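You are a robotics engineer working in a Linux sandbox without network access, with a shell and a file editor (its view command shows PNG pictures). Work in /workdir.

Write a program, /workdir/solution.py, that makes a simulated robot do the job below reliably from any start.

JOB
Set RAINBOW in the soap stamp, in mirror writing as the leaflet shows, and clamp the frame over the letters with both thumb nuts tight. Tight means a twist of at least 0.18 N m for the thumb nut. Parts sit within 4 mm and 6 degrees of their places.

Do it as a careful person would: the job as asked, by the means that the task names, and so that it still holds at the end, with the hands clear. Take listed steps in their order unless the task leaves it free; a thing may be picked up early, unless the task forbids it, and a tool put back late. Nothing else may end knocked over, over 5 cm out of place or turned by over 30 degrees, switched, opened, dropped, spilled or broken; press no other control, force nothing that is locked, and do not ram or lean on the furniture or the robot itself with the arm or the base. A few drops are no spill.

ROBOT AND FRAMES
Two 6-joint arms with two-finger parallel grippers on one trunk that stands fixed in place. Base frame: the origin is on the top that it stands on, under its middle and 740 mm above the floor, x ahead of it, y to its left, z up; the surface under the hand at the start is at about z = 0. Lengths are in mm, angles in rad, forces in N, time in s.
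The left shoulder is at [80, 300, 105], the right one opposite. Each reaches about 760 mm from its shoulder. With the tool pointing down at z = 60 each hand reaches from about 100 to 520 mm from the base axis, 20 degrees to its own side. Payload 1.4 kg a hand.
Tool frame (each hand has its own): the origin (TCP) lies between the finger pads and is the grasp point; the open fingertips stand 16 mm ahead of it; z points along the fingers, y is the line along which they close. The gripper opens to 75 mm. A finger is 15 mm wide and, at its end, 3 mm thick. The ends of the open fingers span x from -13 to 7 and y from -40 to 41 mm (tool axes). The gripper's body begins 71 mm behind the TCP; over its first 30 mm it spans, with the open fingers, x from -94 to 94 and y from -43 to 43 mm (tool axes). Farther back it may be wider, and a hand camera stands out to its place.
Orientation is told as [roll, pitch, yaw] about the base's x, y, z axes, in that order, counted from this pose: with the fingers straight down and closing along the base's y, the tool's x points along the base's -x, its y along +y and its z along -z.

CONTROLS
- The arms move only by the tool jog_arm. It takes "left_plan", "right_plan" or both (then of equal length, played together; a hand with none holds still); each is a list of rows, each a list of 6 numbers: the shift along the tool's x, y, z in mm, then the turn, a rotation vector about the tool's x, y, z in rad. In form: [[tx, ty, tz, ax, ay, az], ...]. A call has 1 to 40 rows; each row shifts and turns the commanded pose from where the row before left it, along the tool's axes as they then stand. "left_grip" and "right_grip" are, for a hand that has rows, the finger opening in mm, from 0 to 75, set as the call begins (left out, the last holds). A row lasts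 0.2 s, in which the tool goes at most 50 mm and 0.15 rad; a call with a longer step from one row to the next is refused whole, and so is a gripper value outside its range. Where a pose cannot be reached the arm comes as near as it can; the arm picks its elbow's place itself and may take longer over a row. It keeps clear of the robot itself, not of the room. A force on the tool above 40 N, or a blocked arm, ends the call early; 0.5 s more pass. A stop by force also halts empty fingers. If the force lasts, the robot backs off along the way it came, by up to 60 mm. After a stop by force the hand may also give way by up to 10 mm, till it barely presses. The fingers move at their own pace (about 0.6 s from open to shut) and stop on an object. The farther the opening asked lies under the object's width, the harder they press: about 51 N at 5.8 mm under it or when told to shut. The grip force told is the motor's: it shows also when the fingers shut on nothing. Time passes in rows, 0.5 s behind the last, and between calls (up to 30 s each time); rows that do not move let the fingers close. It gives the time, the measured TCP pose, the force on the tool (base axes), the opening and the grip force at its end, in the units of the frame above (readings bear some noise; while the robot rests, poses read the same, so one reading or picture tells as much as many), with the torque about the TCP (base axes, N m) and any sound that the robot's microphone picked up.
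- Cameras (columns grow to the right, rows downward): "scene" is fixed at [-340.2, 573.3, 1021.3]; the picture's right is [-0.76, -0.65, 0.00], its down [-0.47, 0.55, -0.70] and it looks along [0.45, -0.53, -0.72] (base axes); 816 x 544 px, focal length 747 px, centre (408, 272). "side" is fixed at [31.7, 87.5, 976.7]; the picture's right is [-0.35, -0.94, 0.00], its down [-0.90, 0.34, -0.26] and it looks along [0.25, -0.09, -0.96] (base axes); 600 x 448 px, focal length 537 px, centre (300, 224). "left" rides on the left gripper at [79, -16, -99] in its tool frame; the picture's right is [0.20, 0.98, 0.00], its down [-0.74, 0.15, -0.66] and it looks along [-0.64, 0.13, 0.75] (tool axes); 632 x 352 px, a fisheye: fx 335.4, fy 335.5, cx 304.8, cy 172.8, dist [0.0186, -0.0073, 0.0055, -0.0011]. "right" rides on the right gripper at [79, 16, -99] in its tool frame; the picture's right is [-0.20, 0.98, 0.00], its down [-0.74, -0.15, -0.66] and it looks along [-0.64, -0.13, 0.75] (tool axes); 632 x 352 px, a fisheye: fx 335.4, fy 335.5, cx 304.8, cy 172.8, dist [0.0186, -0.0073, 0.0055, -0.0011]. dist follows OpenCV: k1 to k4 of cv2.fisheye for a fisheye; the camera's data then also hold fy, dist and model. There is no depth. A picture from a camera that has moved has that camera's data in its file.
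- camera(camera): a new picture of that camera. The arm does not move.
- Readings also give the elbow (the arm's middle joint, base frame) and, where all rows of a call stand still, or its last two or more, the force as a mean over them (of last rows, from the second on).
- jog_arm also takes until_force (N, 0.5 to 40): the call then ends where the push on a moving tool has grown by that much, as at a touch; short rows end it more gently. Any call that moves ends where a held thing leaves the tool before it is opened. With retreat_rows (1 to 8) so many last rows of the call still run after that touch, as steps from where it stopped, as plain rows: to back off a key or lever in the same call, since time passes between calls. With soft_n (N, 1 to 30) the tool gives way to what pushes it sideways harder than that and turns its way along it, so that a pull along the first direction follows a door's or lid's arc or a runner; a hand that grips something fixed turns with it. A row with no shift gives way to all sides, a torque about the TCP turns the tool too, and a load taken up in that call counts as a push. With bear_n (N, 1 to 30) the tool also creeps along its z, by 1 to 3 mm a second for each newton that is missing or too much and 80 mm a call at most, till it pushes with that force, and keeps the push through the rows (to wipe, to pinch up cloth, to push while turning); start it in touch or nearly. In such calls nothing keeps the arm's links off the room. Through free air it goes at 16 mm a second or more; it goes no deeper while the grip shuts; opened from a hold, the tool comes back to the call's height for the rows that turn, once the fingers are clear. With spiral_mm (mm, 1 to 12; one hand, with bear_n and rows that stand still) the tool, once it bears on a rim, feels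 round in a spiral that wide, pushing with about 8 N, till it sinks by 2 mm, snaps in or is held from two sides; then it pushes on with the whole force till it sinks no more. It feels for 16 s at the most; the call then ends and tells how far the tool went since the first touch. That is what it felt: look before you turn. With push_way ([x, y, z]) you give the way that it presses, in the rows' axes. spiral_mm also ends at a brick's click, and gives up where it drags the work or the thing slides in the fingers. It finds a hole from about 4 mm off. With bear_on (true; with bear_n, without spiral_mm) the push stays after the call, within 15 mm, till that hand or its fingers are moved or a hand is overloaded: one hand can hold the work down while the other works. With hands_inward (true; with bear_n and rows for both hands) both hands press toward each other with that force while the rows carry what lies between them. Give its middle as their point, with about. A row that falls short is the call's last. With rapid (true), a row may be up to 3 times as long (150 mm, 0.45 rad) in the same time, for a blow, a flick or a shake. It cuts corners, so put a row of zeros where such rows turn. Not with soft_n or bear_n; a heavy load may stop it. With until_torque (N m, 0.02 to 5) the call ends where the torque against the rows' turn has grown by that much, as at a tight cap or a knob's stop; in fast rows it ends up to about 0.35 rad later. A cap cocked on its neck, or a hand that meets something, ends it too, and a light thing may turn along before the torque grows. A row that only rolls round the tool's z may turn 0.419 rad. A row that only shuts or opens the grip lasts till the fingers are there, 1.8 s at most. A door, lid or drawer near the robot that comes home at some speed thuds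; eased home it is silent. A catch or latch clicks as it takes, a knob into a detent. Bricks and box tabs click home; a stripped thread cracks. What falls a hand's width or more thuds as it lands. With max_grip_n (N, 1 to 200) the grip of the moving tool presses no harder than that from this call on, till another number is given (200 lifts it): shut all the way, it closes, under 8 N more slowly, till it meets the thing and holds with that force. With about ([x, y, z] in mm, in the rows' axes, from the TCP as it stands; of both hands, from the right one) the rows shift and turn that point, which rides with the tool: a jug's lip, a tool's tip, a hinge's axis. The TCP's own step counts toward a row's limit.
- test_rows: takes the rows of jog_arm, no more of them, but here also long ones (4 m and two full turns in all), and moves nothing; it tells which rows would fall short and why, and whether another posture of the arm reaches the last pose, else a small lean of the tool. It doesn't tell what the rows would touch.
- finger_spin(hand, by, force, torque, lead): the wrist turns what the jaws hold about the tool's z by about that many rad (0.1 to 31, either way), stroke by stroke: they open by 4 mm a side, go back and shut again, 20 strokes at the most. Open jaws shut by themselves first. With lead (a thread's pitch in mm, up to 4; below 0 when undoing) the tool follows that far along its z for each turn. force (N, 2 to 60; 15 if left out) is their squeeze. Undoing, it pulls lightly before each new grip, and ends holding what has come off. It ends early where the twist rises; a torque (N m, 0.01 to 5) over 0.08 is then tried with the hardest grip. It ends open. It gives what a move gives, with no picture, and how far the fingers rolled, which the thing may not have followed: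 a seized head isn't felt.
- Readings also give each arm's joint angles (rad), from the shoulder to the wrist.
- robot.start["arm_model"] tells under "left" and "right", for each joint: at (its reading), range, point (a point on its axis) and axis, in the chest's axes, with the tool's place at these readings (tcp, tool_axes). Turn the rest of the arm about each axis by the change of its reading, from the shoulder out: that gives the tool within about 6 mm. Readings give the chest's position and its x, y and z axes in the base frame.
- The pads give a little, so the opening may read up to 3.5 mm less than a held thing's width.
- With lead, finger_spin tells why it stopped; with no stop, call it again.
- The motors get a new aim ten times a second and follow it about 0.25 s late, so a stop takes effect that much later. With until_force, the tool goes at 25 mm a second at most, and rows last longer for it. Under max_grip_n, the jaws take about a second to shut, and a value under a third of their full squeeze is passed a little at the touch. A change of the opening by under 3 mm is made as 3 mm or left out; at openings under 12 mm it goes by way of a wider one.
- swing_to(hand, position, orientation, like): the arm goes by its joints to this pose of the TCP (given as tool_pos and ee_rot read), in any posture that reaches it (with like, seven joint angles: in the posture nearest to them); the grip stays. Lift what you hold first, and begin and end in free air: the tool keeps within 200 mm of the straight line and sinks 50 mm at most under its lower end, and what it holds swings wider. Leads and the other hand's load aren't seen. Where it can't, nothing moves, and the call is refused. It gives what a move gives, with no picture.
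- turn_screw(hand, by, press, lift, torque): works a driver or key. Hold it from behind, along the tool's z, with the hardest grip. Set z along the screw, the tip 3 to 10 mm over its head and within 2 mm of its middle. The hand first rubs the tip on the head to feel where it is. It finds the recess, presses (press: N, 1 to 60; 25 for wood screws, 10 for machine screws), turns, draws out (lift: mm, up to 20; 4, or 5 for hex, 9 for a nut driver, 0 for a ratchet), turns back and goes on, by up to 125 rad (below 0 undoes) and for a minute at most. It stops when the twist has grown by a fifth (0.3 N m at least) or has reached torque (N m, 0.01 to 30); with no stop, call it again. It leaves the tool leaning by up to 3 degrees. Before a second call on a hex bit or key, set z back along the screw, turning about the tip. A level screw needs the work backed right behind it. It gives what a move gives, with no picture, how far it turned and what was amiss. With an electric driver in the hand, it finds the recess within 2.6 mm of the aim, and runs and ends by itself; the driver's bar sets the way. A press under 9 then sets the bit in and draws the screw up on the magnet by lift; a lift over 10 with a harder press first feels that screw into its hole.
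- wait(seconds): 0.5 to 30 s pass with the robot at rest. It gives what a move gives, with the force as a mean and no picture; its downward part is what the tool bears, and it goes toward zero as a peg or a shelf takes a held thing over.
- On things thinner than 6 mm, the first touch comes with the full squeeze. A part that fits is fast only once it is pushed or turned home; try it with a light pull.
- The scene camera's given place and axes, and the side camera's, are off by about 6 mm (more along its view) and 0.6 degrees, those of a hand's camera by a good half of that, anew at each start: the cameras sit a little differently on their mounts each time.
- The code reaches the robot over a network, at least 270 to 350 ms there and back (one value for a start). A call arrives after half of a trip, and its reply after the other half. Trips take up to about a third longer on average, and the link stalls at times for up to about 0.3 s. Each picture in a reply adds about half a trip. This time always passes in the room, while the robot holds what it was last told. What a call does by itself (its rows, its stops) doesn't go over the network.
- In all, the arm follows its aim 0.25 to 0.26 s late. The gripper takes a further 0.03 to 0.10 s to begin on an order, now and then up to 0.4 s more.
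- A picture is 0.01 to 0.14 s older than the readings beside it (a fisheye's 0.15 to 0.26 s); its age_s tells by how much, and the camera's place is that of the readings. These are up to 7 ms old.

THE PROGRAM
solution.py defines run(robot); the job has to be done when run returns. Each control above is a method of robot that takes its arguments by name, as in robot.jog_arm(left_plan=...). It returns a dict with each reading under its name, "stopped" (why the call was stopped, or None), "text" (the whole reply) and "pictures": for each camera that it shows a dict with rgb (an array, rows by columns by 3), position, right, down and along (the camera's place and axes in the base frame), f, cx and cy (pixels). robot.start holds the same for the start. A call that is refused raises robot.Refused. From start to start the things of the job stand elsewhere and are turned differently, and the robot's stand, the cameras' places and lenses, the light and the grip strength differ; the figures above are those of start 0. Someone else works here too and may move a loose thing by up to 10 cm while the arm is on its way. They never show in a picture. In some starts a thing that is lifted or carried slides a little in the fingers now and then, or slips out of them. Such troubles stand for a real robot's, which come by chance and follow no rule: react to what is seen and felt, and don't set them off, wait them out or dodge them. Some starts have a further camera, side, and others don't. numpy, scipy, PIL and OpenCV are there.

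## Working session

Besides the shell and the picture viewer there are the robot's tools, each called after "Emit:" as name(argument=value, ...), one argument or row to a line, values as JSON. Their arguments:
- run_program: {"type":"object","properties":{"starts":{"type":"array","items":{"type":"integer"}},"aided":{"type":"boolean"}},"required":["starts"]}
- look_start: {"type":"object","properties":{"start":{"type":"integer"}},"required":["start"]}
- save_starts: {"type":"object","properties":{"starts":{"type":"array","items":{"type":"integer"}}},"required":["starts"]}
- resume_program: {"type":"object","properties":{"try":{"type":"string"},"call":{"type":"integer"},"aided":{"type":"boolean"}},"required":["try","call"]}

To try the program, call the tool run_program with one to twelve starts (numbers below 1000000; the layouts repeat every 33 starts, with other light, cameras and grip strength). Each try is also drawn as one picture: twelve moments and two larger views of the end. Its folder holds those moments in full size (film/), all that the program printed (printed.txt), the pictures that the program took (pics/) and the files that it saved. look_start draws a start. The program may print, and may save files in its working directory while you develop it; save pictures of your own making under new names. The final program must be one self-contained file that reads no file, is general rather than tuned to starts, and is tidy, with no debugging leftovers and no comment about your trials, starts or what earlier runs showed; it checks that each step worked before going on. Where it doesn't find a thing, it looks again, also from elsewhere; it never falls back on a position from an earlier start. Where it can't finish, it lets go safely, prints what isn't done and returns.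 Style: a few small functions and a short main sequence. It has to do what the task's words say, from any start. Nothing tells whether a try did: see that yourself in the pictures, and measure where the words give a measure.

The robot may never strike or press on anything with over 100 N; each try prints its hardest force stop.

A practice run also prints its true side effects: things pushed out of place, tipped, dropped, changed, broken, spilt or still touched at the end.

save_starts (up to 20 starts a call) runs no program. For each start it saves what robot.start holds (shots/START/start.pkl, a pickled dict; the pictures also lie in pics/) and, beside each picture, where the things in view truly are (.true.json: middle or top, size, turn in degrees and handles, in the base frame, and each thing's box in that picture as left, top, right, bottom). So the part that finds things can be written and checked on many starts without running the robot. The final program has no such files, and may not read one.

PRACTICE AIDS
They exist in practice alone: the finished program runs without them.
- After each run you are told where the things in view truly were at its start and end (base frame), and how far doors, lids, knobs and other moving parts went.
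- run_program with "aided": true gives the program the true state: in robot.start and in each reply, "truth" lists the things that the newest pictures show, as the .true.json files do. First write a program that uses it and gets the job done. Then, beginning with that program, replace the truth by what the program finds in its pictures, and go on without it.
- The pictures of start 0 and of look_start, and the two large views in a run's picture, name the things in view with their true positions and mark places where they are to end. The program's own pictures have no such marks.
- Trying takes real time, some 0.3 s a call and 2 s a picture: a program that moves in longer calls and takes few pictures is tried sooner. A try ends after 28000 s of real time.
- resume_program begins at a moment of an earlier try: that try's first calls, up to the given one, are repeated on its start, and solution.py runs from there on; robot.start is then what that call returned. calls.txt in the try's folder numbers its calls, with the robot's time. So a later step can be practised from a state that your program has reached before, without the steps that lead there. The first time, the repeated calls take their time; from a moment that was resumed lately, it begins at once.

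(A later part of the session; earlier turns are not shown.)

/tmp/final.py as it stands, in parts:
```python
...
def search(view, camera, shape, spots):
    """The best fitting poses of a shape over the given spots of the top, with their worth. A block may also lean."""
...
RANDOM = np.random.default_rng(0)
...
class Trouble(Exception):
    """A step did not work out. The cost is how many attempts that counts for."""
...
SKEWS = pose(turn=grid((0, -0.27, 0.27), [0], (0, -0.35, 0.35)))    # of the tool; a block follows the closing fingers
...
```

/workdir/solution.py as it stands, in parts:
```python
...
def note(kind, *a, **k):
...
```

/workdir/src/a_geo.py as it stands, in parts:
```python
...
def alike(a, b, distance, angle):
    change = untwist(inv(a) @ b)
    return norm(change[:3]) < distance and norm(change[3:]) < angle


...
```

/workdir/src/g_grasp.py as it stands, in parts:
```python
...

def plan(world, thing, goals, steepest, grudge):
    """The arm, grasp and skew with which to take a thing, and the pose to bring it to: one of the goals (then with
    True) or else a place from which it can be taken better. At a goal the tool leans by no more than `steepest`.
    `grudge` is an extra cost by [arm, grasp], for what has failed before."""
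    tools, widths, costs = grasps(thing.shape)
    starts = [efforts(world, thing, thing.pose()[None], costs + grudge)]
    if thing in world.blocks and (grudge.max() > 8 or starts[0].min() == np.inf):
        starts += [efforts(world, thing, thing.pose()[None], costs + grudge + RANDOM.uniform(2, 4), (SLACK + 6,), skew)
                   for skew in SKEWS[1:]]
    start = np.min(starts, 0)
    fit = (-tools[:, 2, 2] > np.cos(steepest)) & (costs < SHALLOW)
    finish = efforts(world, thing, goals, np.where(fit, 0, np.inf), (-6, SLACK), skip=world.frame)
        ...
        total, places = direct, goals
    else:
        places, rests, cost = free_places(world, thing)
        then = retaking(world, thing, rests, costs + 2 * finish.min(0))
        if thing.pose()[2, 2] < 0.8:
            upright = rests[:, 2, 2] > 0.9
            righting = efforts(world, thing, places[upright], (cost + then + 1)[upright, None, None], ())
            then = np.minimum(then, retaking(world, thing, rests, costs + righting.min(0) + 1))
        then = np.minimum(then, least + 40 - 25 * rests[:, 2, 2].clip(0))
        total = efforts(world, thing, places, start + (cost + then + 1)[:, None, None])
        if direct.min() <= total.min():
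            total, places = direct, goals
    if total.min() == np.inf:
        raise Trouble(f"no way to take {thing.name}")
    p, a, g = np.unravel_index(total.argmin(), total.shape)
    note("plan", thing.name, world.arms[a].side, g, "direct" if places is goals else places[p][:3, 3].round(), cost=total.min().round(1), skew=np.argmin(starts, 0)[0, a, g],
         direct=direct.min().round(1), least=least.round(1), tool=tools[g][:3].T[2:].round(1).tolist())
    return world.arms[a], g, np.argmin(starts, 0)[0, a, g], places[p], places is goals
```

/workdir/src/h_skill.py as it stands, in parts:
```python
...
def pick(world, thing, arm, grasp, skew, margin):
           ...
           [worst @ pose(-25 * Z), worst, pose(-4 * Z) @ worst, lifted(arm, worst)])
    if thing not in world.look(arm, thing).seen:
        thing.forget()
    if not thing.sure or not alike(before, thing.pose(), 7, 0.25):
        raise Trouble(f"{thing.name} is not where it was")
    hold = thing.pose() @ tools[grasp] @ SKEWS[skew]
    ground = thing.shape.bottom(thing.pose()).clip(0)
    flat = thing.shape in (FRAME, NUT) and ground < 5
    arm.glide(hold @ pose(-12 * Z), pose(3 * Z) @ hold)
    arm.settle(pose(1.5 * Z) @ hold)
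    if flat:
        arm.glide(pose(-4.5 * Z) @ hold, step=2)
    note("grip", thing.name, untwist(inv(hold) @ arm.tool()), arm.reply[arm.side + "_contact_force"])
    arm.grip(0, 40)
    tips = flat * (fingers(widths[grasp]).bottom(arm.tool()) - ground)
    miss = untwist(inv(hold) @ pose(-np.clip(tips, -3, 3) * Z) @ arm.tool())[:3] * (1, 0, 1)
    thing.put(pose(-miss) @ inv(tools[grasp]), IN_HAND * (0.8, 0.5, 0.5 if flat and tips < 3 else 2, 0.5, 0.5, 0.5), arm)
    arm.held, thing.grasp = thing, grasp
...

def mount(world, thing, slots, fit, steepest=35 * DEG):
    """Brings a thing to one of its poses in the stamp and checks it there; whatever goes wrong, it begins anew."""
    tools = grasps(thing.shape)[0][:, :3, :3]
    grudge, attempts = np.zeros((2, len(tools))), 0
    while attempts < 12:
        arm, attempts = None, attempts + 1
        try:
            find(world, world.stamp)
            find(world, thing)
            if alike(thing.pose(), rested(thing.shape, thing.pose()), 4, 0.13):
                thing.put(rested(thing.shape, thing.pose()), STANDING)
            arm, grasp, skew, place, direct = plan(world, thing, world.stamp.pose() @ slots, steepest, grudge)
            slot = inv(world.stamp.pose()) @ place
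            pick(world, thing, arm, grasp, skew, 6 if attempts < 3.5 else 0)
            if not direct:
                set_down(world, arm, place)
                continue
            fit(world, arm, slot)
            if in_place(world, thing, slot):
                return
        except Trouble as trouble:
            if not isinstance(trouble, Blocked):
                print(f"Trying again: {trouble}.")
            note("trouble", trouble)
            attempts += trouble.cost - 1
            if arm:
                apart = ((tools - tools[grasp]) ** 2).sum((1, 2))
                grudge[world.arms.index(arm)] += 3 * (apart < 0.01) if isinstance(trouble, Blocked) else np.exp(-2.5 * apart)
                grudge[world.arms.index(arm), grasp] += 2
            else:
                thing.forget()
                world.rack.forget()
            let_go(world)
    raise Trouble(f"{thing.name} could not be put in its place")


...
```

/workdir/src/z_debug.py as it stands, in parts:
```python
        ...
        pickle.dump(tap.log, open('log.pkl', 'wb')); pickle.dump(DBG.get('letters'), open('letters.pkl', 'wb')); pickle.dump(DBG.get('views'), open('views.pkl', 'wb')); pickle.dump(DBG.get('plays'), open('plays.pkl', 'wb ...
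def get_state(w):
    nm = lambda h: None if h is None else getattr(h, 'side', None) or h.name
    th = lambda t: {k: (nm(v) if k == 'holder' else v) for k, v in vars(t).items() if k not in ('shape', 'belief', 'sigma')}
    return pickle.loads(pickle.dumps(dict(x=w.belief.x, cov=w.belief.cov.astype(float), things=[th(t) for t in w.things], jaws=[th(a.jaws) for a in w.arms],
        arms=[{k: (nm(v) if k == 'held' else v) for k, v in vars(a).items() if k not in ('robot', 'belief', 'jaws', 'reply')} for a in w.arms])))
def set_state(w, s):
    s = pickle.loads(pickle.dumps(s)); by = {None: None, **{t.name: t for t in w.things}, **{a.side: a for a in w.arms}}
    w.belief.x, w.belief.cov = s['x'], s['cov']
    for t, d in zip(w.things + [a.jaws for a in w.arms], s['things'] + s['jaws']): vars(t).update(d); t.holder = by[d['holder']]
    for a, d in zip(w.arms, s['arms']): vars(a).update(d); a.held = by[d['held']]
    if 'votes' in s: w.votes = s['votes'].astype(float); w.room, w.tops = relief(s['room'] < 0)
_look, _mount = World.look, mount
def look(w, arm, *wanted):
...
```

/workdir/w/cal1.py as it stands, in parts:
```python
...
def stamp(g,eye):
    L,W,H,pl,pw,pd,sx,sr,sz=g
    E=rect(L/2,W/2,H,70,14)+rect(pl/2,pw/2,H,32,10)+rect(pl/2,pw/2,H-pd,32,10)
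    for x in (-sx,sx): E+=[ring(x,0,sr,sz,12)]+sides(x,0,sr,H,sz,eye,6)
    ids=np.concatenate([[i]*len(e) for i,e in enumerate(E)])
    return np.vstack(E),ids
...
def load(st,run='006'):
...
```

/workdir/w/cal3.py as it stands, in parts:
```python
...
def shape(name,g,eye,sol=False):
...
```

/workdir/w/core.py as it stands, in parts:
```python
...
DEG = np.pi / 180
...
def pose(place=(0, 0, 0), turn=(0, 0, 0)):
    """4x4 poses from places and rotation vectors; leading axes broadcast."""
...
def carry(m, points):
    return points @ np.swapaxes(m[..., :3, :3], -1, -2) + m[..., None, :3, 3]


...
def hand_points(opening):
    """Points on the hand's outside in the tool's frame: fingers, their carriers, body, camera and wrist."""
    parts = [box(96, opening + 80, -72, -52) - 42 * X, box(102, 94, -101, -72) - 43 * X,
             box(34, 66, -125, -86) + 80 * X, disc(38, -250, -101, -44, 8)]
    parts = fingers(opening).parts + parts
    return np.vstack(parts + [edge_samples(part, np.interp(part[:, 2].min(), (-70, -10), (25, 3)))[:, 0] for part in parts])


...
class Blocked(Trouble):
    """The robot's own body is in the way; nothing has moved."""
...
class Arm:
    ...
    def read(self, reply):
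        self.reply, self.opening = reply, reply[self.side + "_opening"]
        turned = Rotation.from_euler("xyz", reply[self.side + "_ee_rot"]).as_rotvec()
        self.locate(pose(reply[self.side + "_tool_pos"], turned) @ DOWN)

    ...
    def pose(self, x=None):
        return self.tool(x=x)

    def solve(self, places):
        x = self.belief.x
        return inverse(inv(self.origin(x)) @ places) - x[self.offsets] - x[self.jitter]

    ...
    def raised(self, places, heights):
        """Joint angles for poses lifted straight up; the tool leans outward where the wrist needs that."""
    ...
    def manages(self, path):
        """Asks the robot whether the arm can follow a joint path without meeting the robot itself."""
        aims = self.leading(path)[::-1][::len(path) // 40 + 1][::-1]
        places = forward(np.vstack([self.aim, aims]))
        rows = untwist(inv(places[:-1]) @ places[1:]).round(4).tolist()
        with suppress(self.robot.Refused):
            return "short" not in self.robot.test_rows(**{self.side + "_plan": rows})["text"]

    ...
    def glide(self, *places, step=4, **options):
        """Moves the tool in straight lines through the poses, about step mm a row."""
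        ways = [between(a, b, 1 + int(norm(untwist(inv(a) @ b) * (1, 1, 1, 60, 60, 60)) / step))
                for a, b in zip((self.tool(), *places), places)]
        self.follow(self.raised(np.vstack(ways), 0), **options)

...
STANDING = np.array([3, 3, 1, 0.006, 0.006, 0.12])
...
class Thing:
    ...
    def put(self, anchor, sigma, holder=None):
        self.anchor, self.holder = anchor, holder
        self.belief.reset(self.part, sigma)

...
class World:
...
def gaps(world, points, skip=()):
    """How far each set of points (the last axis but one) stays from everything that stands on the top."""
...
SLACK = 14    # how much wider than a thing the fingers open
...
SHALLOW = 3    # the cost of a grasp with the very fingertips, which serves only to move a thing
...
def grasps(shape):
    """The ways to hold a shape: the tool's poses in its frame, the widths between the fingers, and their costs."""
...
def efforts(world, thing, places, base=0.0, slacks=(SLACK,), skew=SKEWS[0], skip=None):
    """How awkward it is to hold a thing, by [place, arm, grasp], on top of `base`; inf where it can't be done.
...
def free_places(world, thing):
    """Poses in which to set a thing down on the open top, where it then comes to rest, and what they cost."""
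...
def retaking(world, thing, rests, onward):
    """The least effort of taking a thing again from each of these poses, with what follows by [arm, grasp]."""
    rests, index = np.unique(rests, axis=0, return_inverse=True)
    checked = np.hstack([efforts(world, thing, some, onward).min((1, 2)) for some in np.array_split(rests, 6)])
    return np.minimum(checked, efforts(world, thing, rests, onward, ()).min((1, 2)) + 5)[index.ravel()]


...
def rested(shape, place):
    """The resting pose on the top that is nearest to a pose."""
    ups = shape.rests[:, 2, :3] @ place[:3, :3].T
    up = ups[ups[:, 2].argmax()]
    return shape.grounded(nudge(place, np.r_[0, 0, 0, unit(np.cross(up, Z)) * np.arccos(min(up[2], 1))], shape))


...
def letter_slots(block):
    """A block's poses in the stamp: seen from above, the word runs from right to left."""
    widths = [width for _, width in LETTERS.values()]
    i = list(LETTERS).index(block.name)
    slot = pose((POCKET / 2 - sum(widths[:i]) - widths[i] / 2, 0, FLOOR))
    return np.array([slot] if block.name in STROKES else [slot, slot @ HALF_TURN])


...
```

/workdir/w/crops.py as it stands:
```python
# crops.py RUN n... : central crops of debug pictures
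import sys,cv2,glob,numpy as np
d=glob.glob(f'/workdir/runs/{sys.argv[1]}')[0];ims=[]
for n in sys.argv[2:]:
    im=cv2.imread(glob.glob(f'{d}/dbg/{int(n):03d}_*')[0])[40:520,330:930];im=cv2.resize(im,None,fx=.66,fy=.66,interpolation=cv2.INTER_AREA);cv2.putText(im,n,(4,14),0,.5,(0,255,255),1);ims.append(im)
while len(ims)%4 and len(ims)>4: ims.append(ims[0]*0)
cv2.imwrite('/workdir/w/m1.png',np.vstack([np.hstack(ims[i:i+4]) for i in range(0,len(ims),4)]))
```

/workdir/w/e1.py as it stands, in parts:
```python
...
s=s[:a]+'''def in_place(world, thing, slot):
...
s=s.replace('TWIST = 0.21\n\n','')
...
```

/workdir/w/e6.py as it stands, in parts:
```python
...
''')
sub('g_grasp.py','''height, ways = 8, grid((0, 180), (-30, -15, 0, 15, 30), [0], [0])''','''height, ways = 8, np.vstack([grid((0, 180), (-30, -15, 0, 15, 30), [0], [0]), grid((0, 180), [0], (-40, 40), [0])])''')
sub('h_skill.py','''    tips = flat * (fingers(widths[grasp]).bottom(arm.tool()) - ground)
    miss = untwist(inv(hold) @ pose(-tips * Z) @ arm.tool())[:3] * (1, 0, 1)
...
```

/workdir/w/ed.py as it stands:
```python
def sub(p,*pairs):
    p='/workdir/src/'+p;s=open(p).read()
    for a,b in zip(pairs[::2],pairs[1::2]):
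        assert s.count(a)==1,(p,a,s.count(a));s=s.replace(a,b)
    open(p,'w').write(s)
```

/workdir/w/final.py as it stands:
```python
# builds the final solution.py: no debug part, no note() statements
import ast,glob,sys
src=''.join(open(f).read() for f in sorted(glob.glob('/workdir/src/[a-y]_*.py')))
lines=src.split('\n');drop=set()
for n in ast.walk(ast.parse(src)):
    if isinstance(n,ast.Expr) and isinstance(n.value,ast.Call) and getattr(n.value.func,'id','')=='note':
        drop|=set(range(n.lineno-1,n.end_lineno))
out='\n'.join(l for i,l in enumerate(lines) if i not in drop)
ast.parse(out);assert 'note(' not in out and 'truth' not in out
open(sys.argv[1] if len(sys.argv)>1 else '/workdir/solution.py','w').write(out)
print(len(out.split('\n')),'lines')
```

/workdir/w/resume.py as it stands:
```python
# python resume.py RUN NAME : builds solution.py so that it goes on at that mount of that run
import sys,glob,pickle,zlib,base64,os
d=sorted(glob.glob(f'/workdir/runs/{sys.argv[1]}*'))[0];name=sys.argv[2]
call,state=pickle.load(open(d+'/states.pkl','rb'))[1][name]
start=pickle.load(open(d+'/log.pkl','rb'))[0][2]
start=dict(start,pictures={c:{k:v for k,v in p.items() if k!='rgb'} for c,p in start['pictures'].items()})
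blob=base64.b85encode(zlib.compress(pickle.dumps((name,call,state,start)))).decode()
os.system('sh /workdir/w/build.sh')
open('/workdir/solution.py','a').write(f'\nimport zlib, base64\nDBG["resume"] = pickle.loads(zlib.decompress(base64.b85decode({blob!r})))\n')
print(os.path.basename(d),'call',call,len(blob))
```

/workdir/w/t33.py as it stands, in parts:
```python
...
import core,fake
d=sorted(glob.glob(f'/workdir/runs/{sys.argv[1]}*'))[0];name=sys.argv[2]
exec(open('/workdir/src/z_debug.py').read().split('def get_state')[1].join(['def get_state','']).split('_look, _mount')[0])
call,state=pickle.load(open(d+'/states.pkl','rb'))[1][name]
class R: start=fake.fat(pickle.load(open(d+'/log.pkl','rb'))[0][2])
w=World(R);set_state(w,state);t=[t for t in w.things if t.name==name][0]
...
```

```bash
cd /workdir/w; export OMP_NUM_THREADS=1; cat > t34.py <<'E'
from lib import *
import core,fake
d=sorted(glob.glob(f'/workdir/runs/{sys.argv[1]}*'))[0];name=sys.argv[2];n=int(sys.argv[3])
exec(open('/workdir/src/z_debug.py').read().split('def get_state')[1].join(['def get_state','']).split('_look, _mount')[0])
S,M=pickle.load(open(d+'/states.pkl','rb'))
class R: start=fake.fat(pickle.load(open(d+'/log.pkl','rb'))[0][2])
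w=World(R);set_state(w,M[name][1]);set_state(w,[s for s in S if s[0]==n][0][4]);t=[t for t in w.things if t.name==name][0]
t.put(rested(t.shape,t.pose()),STANDING);print(t.pose().round(2))
tools,widths,costs=grasps(t.shape)
goals=w.stamp.pose()@letter_slots(t)
fit = (-tools[:, 2, 2] > np.cos(35*DEG)) & (costs < SHALLOW)
finish = efforts(w, t, goals, np.where(fit, 0, np.inf), (-6, SLACK))
places, rests, cost = free_places(w, t)
then = retaking(w, t, rests, costs + 2 * finish.min(0))
upright = rests[:, 2, 2] > 0.9
righting = efforts(w, t, places[upright], (cost + then + 1)[upright, None, None], ())
on=costs+righting.min(0)+1
print('spots',np.unique(rests[upright,:2,3],axis=0).tolist())
e0=efforts(w,t,t.pose()[None],on,())[0];e1=efforts(w,t,t.pose()[None],on)[0]
print('here unchecked',e0.min(1),'checked',e1.min(1))
for a,arm in enumerate(w.arms):
  for g in np.argsort(e0[a])[:6]:
    if np.isfinite(e0[a,g]):
        h=t.pose()@tools[g];pts=carry(h,hand_points(widths[g]+SLACK));gp=gaps(w,pts[:,None],[t]);k=gp.argmin()
        print(arm.side,g,e0[a,g].round(1),e1[a,g].round(1),'dir',h[:3,2].round(2),'q',arm.solve(h).round(2),'gap',gp.min().round(1),pts[k].round())
u,ix=np.unique(rests,axis=0,return_inverse=True)
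ch=np.hstack([efforts(w,t,s,on).min((1,2)) for s in np.array_split(u,6)]);un=efforts(w,t,u,on,()).min((1,2))
same=abs(u[:,2,:3]-t.pose()[2,:3]).max(1)<.1
for i in np.nonzero(same)[0][np.argsort(np.minimum(ch,un+5)[same])][:14]: print(u[i,:2,3],'blockz',u[i,:3,2].round(2),ch[i].round(1),un[i].round(1),'room',gaps(w,carry(u[i:i+1],t.shape.outline[:,0]),[t]).round(1))
E
python t34.py 053_start110 W 73
```

```text
[[  -0.      1.     -0.    330.07]
 [   0.     -0.     -1.   -148.73]
 [  -1.     -0.     -0.      8.5 ]
 [   0.      0.      0.      1.  ]]
spots [[110.0, -150.0], [140.0, 0.0], [230.0, 225.0], [320.0, 195.0], [335.0, -150.0]]
here unchecked [10.6  inf] checked [12.59   inf]
right 815 10.6 inf dir [ 0.    0.71 -0.71] q [ 0.13  0.12  2.25  0.64 -0.8  -1.42] gap -6.3 [ 273. -218.   47.]
right 813 11.2 inf dir [ 0.    0.71 -0.71] q [ 0.13  0.11  2.24  0.66 -0.8  -1.43] gap -2.0 [ 273. -219.   52.]
right 816 11.3 inf dir [ 0.    0.71 -0.71] q [ 0.12  0.11  2.24  0.66 -0.8  -1.43] gap -3.8 [ 273. -221.   50.]
right 810 11.5 inf dir [ 0.    0.71 -0.71] q [ 0.13  0.1   2.23  0.67 -0.8  -1.42] gap -0.6 [ 273. -218.   53.]
right 819 11.6 inf dir [ 0.    0.71 -0.71] q [ 0.11  0.12  2.24  0.66 -0.8  -1.44] gap -5.6 [ 273. -223.   48.]
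right 827 11.9 12.6 dir [ 0.    0.5  -0.87] q [ 0.29  0.1   2.17  0.7  -0.52 -1.28] gap 7.2 [ 297. -271.   61.]
[230. 225.] blockz [-0.87 -0.5   0.  ] 11.7 11.1 room [24.7]
[320. 195.] blockz [0. 1. 0.] 11.8 11.4 room [16.6]
[ 335. -150.] blockz [-0.87  0.5   0.  ] 12.5 10.6 room [16.3]
[ 335. -150.] blockz [-0.5   0.87  0.  ] 12.6 11.2 room [12.5]
[ 335. -150.] blockz [-0. -1.  0.] 12.9 10.6 room [40.]
[320. 195.] blockz [-0. -1.  0.] 12.9 11.2 room [21.3]
[ 110. -150.] blockz [0.87 0.5  0.  ] 13.2 11.3 room [10.7]
[140.   0.] blockz [ 0.87 -0.5   0.  ] inf 10.6 room [-9.3]
[230. 225.] blockz [-0.5  -0.87  0.  ] inf 10.7 room [21.7]
[230. 225.] blockz [-0. -1.  0.] inf 10.7 room [21.9]
[320. 195.] blockz [-0.5  -0.87  0.  ] inf 11.0 room [12.2]
[230. 225.] blockz [ 0.5  -0.87  0.  ] 17.7 11.2 room [25.9]
[ 335. -150.] blockz [0. 1. 0.] inf 11.2 room [12.7]
[320. 195.] blockz [-0.87 -0.5   0.  ] inf 11.3 room [11.3]
```

```bash
cd /workdir/w; cat > e.py <<'E'
from ed import sub
sub('g_grasp.py','def plan(world, thing, goals, steepest, grudge):','def plan(world, thing, goals, steepest, grudge, moves):',
'''    `grudge` is an extra cost by [arm, grasp], for what has failed before."""''','''    `grudge` is an extra cost by [arm, grasp], for what has failed before; the more `moves` the thing has
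    behind it, the more a further one costs that does not set it upright."""''',
'''        then = np.minimum(then, least + 40 - 25 * rests[:, 2, 2].clip(0))
''','''        then = np.minimum(then, least + 40 - 25 * rests[:, 2, 2].clip(0))
        then += 2 * moves * (rests[:, 2, 2] - thing.pose()[2, 2] < 0.15)
        then += 20 * np.array([alike(rest, thing.pose(), 30, 0.3) for rest in rests])
''')
sub('h_skill.py','''    grudge, attempts = np.zeros((2, len(tools))), 0
    while attempts < 12:''','''    grudge, attempts, moves = np.zeros((2, len(tools))), 0, 0
    while attempts < 16:''',
'steepest, grudge)\n','steepest, grudge, moves)\n',
'''            if not direct:
                set_down''','''            if not direct:
                moves += 1
                set_down''',
'''    arm.glide(hold @ pose(-12 * Z), pose(3 * Z) @ hold)
''','''    way = np.array([hold @ pose(-12 * Z), pose(3 * Z) @ hold, hold])
    if not arm.manages(arm.raised(way, 0)):
        raise Blocked(f"the robot is in the way of its {arm.side} arm")
    arm.glide(*way[:2])
''')
E
python e.py; python resume.py 053_start110 O; grep -n "plan(" t*.py | head
```

```text
053_start110 call 270 244933
t22.py:21:                arm,g,place,d=plan(w,b,w.stamp.pose()@slots,.6,0)
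t22b.py:19:                arm,g,place,d=plan(w,b,w.stamp.pose()@slots,.6,0)
t7.py:16:                arm,g,place,d=plan(w,b,w.stamp.pose()@slots,steep,0)
```

Emit:
resume_program(
  try="053_start110",
  call=270,
  aided=true,
)

```text
start 110: the program ran to its end; ended at 2535 s after 614 calls; force stops 0; side effects: none; picture: runs/054_start110/film.png
truly, at the start (base frame, mm): red letter block middle [328.0, 45.0, 15.0], turned -128.0 degrees; orange letter block middle [217.0, 19.0, 15.0], turned 33.0 degrees; yellow letter block middle [266.0, -105.0, 10.0], turned 102.0 degrees; green letter block middle [286.0, 207.0, 15.0], turned 27.0 degrees; teal letter block middle [115.0, -164.0, 15.0], turned 46.0 degrees; blue letter block middle [116.0, 217.0, 15.0], turned 104.0 degrees; purple letter block middle [330.0, -130.0, 9.0], turned 119.0 degrees; clamp frame middle [250.0, -105.0, 4.0], turned 12.0 degrees; thumb nut middle [321.0, 252.0, 6.0], turned 90.0 degrees; thumb nut middle [81.0, 35.0, 6.0], turned 48.0 degrees; red soap arch middle [248.0, -242.0, 27.0], turned -86.0 degrees; rainbow leaflet middle [486.0, -398.0, 133.0], turned -91.0 degrees; stamp leaflet middle [497.0, 111.0, 133.0], turned -95.0 degrees; yellow soap arch middle [305.0, -400.0, 20.0], turned -93.0 degrees; green soap arch middle [163.0, -258.0, 17.0], turned -94.0 degrees; rainbow mould middle [190.0, -400.0, 20.0], turned -90.0 degrees
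truly, at the end (base frame, mm): red letter block middle [166.0, 21.0, 30.0], turned -91.0 degrees; orange letter block middle [166.0, 34.0, 30.0], turned -91.0 degrees; yellow letter block middle [166.0, 46.0, 30.0], turned 89.0 degrees; green letter block middle [166.0, 58.0, 30.0], turned 89.0 degrees; teal letter block middle [167.0, 72.0, 30.0], turned -91.0 degrees; blue letter block middle [167.0, 85.0, 30.0], turned 89.0 degrees; purple letter block middle [167.0, 101.0, 30.0], turned -91.0 degrees; clamp frame middle [166.0, 61.0, 27.0], turned 89.0 degrees; thumb nut middle [166.0, -28.0, 37.0], turned 105.0 degrees; thumb nut middle [168.0, 148.0, 36.0], turned -111.0 degrees; orange soap arch middle [250.0, -555.0, 24.0], turned -87.0 degrees; blue soap arch middle [165.0, -540.0, 13.0], turned -85.0 degrees; rainbow mould middle [190.0, -400.0, 20.0], turned -90.0 degrees; yellow soap arch middle [305.0, -400.0, 20.0], turned -93.0 degrees; green soap arch middle [163.0, -258.0, 17.0], turned -94.0 degrees; red soap arch middle [248.0, -242.0, 27.0], turned -86.0 degrees
Trying again: the fingers missed W.
RAINBOW is set and clamped.
cpu 71 MB 230
```

```bash
cd /workdir/runs; sed -n '/mount O/,/mount frame/p' 054_start110/dbg.txt | grep -E '^(plan|trouble|grip|after|====)' | cut -c1-150; cd ../w; n=$(sed -n '/mount W/,/mount frame/p' ../runs/054_start110/dbg.txt | grep -m2 '^#' | cut -d' ' -f1 | tr -d '#' | tr '\n' ' '); python crops.py 054_start110 $n; sed -n '/mount W/,/mount frame/p' ../runs/054_start110/dbg.txt | grep -m3 '^#' | cut -c1-200
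```

```text
==== mount O at call 270
plan O right 758 direct cost=12.1 skew=0 direct=12.1 least=2.1 tool=[[-0.5, 0.0, -0.9], [2.0, -0.0, 35.4]]
trouble the robot is in the way of its right arm
plan O left 500 [ 110. -150.    0.] cost=13.0 skew=0 direct=17.1 least=2.1 tool=[[-0.0, -0.5, -0.9], [0.0, 8.0, 31.9]]
grip O [-0.72 -0.58 -2.02  0.    0.   -0.  ] [-2.8, -0.4, -2.1]
plan O right 787 direct cost=3.6 skew=0 direct=3.6 least=2.1 tool=[[-0.0, 0.0, -1.0], [-5.5, 0.0, 31.0]]
grip O [-0.87 -0.81 -1.48 -0.   -0.    0.  ] [-1.3, 0.9, -2.4]
after O True [ 0.77  0.93 -0.01  0.   -0.01 -0.02]
==== mount W at call 331
plan W right 854 [ 335. -150.    8.] cost=16.4 skew=0 direct=inf least=2.6 tool=[[1.0, -0.0, -0.0], [-10.0, 0.0, 22.0]]
grip W [-0.59 -1.26 -2.81  0.01 -0.   -0.  ] [-1.5, -2.9, 0.4]
trouble the fingers missed W
plan W right 53 [ 335. -150.    8.] cost=16.4 skew=0 direct=inf least=2.6 tool=[[1.0, 0.0, -0.0], [-10.0, 0.0, 22.5]]
grip W [-0.09 -1.11 -1.15  0.    0.   -0.  ] [4.4, 1.3, 0.1]
plan W right 808 [ 335. -150.    2.] cost=17.7 skew=0 direct=inf least=2.6 tool=[[0.7, -0.0, -0.7], [-15.9, 0.0, 29.1]]
grip W [-1.42 -0.99 -1.45  0.    0.   -0.  ] [0.0, -0.4, 0.9]
plan W right 764 direct cost=3.0 skew=0 direct=3.0 least=2.6 tool=[[-0.0, 0.0, -1.0], [-3.5, 0.0, 31.0]]
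grip W [-0.1  -0.12 -2.15  0.   -0.   -0.  ] [3.6, 3.3, 0.4]
after W True [ 1.44  0.59 -0.01  0.   -0.03 -0.02]
==== mount frame at call 418
#7 c335 look r [ 332. -136.   74.] ['W']: frame .94m.83/.82/.96/2 W .93m.82/1/.91/0 [+1.11]
#8 c347 look r [ 329. -131.  115.] ['W']: frame .97m.70/.39/.97/1 rack .72m.78/1/.92/2 ?W[322,-116]L.83 W .91m.80/1/.80/0
#9 c350 look r [ 332. -135.   74.] ['W']: frame .95m.73/.54/.99/1 W .91m.80/1/.91/0
```

View /workdir/w/m1.png

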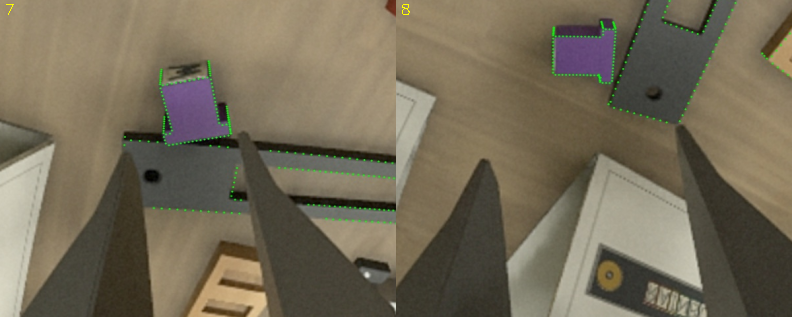

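```bash
cd /workdir/w; python final.py; cd ..; python - <<'E'
import ast,re,collections
src=open('solution.py').read();tree=ast.parse(src)
names=collections.Counter(n.id for n in ast.walk(tree) if isinstance(n,ast.Name) and isinstance(n.ctx,ast.Load))
attrs=collections.Counter(n.attr for n in ast.walk(tree) if isinstance(n,ast.Attribute) and isinstance(n.ctx,ast.Load))
for n in ast.walk(tree):
    if isinstance(n,(ast.FunctionDef,ast.ClassDef)) and not names[n.name] and not attrs[n.name]: print('unused def',n.name)
    if isinstance(n,ast.Attribute) and isinstance(n.ctx,ast.Store) and not attrs[n.attr]: print('unused attr',n.attr)
    if isinstance(n,ast.alias) and not names[(n.asname or n.name)]: print('unused import',n.name)
    if isinstance(n,ast.FunctionDef):
        loads={m.id for m in ast.walk(n) if isinstance(m,ast.Name) and isinstance(m.ctx,ast.Load)}
        for v in {m.id for m in ast.walk(n) if isinstance(m,ast.Name) and isinstance(m.ctx,ast.Store)}|{a.arg for a in n.args.args}:
            if v not in loads and v not in('_','self'): print('unused local',n.name,v)
for n in tree.body:
    if isinstance(n,ast.Assign):
        for m in ast.walk(n):
            if isinstance(m,ast.Name) and isinstance(m.ctx,ast.Store) and not names[m.id]: print('unused const',m.id)
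L=sorted(((n.end_lineno-n.lineno+1,n.name) for n in ast.walk(tree) if isinstance(n,ast.FunctionDef)),reverse=True);print(len(L),L[:12])
print([ (i+1,len(l)) for i,l in enumerate(src.split('\n')) if len(l)>125])
print([l for l in src.split('\n') if re.search(r'\b(start \d|trial|debug|truth|open\(|pickle|earlier run|layout)',l)])
E
grep -n '#' solution.py | grep -v -- '# ----' | cut -c1-170
```

```text
1606 lines
unused local plan widths
unused def run
unused def __init__
unused def __init__
unused def __init__
unused def __init__
unused def __init__
unused def __init__
150 [(34, 'plan'), (34, 'mount'), (32, 'look'), (31, 'track'), (31, 'pick'), (25, 'set_nut'), (25, 'efforts'), (23, 'turn_nut'), (23, 'search'), (20, 'colour_maps'), (20, '__init__'), (19, 'seek')]
[(626, 128), (722, 126), (823, 127), (884, 126), (901, 133), (921, 134), (1177, 128), (1183, 128)]
[]
544:FRICTION = np.array([9, 19, 18, 19, 20, 16]) * 1e-3    # how far each joint trails its aim
545:LOADED = np.array([0, 5.5, 0, 0, 0, 0]) * 1e-5    # and how much farther for each mm of reach beyond 280
727:STROKES = dict(    # the letters that have a right way up, seen from above; a face spans -10 to 10 both ways
741:PROVEN = 0.66    # a thing that has fitted this well is no longer searched for
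742:TOPPLED = 0.09    # what a block that lies or leans counts for less, since other things of its colour look like that
966:CRAMPED = 2.35    # with the elbow bent farther, the hand comes close to the arm's own foot
1123:SLACK = 14    # how much wider than a thing the fingers open
1124:SKEWS = pose(turn=grid((0, -0.27, 0.27), [0], (0, -0.35, 0.35)))    # of the tool; a block follows the closing fingers
1125:SHALLOW = 3    # the cost of a grasp with the very fingertips, which serves only to move a thing
1350:TAPS = [1.1 * i ** 0.5 * np.array([np.cos(2.4 * i), np.sin(2.4 * i)]) for i in range(14)]    # a sunflower's pattern
1487:TIGHT = 0.45    # N m as read, of which up to 0.25 may be the arm's own friction
1488:WIDE = 46    # the opening between strokes
1489:NUT_SEAT, PITCH = 31, 1    # the frame's top, and how far a nut sinks in one turn
```

```bash
cd /workdir/w; rm -rf src_old7; cp -r ../src src_old7; cat > e.py <<'E'
from ed import sub
s=open('/workdir/src/g_grasp.py').read()
s=s[:s.index('def plan(')]+'''def taking(world, thing, base):
    """The least effort of taking a thing where it is, by [1, arm, grasp], and the skew for it.
    Skewed grasps are the last resort for a block."""
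    here = thing.pose()[None]
    ways = [efforts(world, thing, here, grasps(thing.shape)[2] + base)]
    if thing in world.blocks and (base.max() > 8 or ways[0].min() == np.inf):
        ways += [efforts(world, thing, here, grasps(thing.shape)[2] + base + RANDOM.uniform(2, 4), (SLACK + 6,), skew)
                 for skew in SKEWS[1:]]
    return np.min(ways, 0), np.argmin(ways, 0)


def detours(world, thing, onward, moves):
    """Places on the open top for a thing, and the effort of all that follows from each, `onward` at last.
    The more moves it has behind it, the more a further one costs that does not set it upright."""
    places, rests, cost = free_places(world, thing)
    then, here = retaking(world, thing, rests, onward), thing.pose()
    if here[2, 2] < 0.8:
        upright = rests[:, 2, 2] > 0.9
        righting = efforts(world, thing, places[upright], (cost + then + 1)[upright, None, None], ())
        then = np.minimum(then, retaking(world, thing, rests, grasps(thing.shape)[2] + righting.min(0) + 1))
    then = np.minimum(then, onward.min() + 40 - 25 * rests[:, 2, 2].clip(0))
    then += 2 * moves * (rests[:, 2, 2] - here[2, 2] < 0.15)
    then += 20 * np.array([alike(rest, here, 30, 0.3) for rest in rests])
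    return places, cost + then + 1


def plan(world, thing, goals, steepest, grudge, moves):
    """The arm, grasp and skew with which to take a thing, and the pose to bring it to: one of the goals (then with
    True) or else a place from which it can be taken better. At a goal the tool leans by no more than `steepest`.
    `grudge` is an extra cost by [arm, grasp], for what has failed before."""
    tools, _, costs = grasps(thing.shape)
    start, skews = taking(world, thing, grudge)
    fit = (-tools[:, 2, 2] > np.cos(steepest)) & (costs < SHALLOW)
    finish = 2 * efforts(world, thing, goals, np.where(fit, 0, np.inf), (-6, SLACK), skip=world.frame)
    total, places, onward = start + finish, goals, costs + finish.min(0)
    if total.min() >= onward.min() + 4.5:
        stops, then = detours(world, thing, onward, moves)
        indirect = efforts(world, thing, stops, start + then[:, None, None])
        if indirect.min() < total.min():
            total, places = indirect, stops
    if total.min() == np.inf:
        raise Trouble(f"no way to take {thing.name}")
    p, a, g = np.unravel_index(total.argmin(), total.shape)
    note("plan", thing.name, world.arms[a].side, g, "direct" if places is goals else places[p][:3, 3].round(), cost=total.min().round(1), skew=skews[0, a, g],
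         direct=(start + finish).min().round(1), least=onward.min().round(1), tool=tools[g][:3].T[2:].round(1).tolist())
    return world.arms[a], g, skews[0, a, g], places[p], places is goals
'''
open('/workdir/src/g_grasp.py','w').write(s)
sub('h_skill.py','''def mount(world, thing, slots, fit, steepest=35 * DEG):
    """Brings a thing to one of its poses in the stamp and checks it there; whatever goes wrong, it begins anew."""
    tools = grasps(thing.shape)[0][:, :3, :3]
    grudge, attempts, moves = np.zeros((2, len(tools))), 0, 0
''','''def blame(thing, grasp, trouble):
    """What each grasp of a thing costs more after this one has failed; those like it share in that."""
    tools = grasps(thing.shape)[0][:, :3, :3]
    apart = ((tools - tools[grasp]) ** 2).sum((1, 2))
    share = 3 * (apart < 0.01) if isinstance(trouble, Blocked) else np.exp(-2.5 * apart)
    return share + 2 * (np.arange(len(tools)) == grasp)


def mount(world, thing, slots, fit, steepest=35 * DEG):
    """Brings a thing to one of its poses in the stamp and checks it there; whatever goes wrong, it begins anew."""
    grudge, attempts, moves = np.zeros((2, len(grasps(thing.shape)[0]))), 0, 0
''','''                apart = ((tools - tools[grasp]) ** 2).sum((1, 2))
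                grudge[world.arms.index(arm)] += 3 * (apart < 0.01) if isinstance(trouble, Blocked) else np.exp(-2.5 * apart)
                grudge[world.arms.index(arm), grasp] += 2
''','''                grudge[world.arms.index(arm)] += blame(thing, grasp, trouble)
''')
E
python e.py; python final.py; cd ..; awk 'length>120 {print NR": "$0}' solution.py
```

```text
1621 lines
213:     return np.vstack(parts + [edge_samples(part, np.interp(part[:, 2].min(), (-70, -10), (25, 3)))[:, 0] for part in parts])
241:     """For each of COLOURS, how well each pixel fits it. The wooden top, of about the hue `cast`, is the white balance."""
462:     strips = view.sample(at[:, None, None] + offsets[:, None, None] * across[:, None, None] + along.swapaxes(0, 1)[:, None])
626:         places = forward(np.vstack([aims[:1]] + [np.linspace(a, b, int(n) + 1)[1:] for a, b, n in zip(aims, aims[1:], counts)]))
660:                                         orientation=Rotation.from_matrix((place @ DOWN)[:3, :3]).as_euler("xyz").tolist(),
722:         return View(picture, lambda x: self.tool(q, x) @ self.mount @ twist(x[..., self.lens]), np.median(self.casts, axis=0))
730:     B=[(6, 0.6), (-3, 0.6), (-5, 3.5), (-3, 6.5), (4, 7), (6, 5.5), (6, -5.5), (3, -7), (-3, -6.7), (-6, -3.5), (-3, 0.6)],
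823:     at = view.project(carry(place, grid(end * WINDOW[-1, 0] + slides, np.arange(-7, 7, 0.5), [8]))).reshape(len(slides), -1, 2)
854:     lengths = np.array([0] + [8 * cv2.minEnclosingCircle(np.float32(np.argwhere(labels == i + 1)))[1] for i in range(count)])
873:         self.spots = np.stack(np.meshgrid(np.arange(-60, 640, 4.0), np.arange(-680, 680, 4), 0, indexing="ij"), -1)[:, :, 0]
884:                 view.draw(thing, thing.shape, to_camera @ thing.pose(), -3 if thing is self.frame and not thing.holder else 1)
891:             self.belief.loosen(thing.part, IN_HAND if thing.holder else np.minimum(thing.sigma, SHIFT / thing.shape.radius))
901:         for thing in sorted(self.things, key=lambda thing: (not thing.sure, not thing.holder in self.arms, thing.shape.radius < 60)):
921:         small = sorted((thing for thing in self.blocks + self.nuts if thing.sure), key=lambda thing: thing.worth + bool(thing.holder))
968: SWEEP = np.array([(0.6, *FAR, 1.5), (0.6, *FAR, 0), (1.0, *FAR, -0.8), (1.2, *FAR, 0.8), (1.5, *NEAR, 1.5), (1.4, *NEAR, 0),
974:     cells = ((points[..., :2] - world.spots[0, 0, :2]) / 4).round().astype(int).clip(0, np.subtract(world.room.shape, 1))
1028:             across = np.vstack([np.linspace(a, b, 2 + int(abs(b - a).sum() / 0.14))[1:] for a, b in zip(stops, stops[1:])])
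1134:         height, ways = 8, np.vstack([grid((0, 180), (-30, -15, 0, 15, 30), [0], [0]), grid((0, 180), [0], (-40, 40), [0])])
1138:     tools = pose(Z * height, np.outer(yaw * DEG, Z)) @ turn(Y, pitch * DEG) @ DOWN @ pose(np.c_[aside, 0 * back, -10 - back])
1177:     worth = gaps(world, spots[:, None] + cone, [thing]).clip(None, 15) - abs(spots[:, 1]) / 30 + RANDOM.normal(0, 1, len(spots))
1183:     tilts = pose(turn=np.array([(0, 0, 0)] if upright else [(0, 0, 0), (0, 15, 0), (0, -15, 0), (25, 0, 0), (-25, 0, 0)]) * DEG)
1297:     thing.put(pose(-miss) @ inv(tools[grasp]), IN_HAND * (0.8, 0.5, 0.5 if flat and tips < 3 else 2, 0.5, 0.5, 0.5), arm)
1391:         arm.glide(at(-1.5, -3.5, 10, 12), at(-1.5, -3.5, deep, 12), at(3, -3.5, deep, 12), at(-2, -3.5, deep, 12), step=1.5)
1393:         arm.glide(at(-1.5, 7, low, 12), at(-1.5, 4, low - 6, 0), at(-1.5, 0, low - 6, 0), at(4, 0, low - 5, 0), step=1.5)
1411:         arm.glide(*[at(r * np.cos(a), r * np.sin(a), 11, 0) for r, a in zip(np.linspace(2.5, 0, 20), np.arange(20))], step=2)
```

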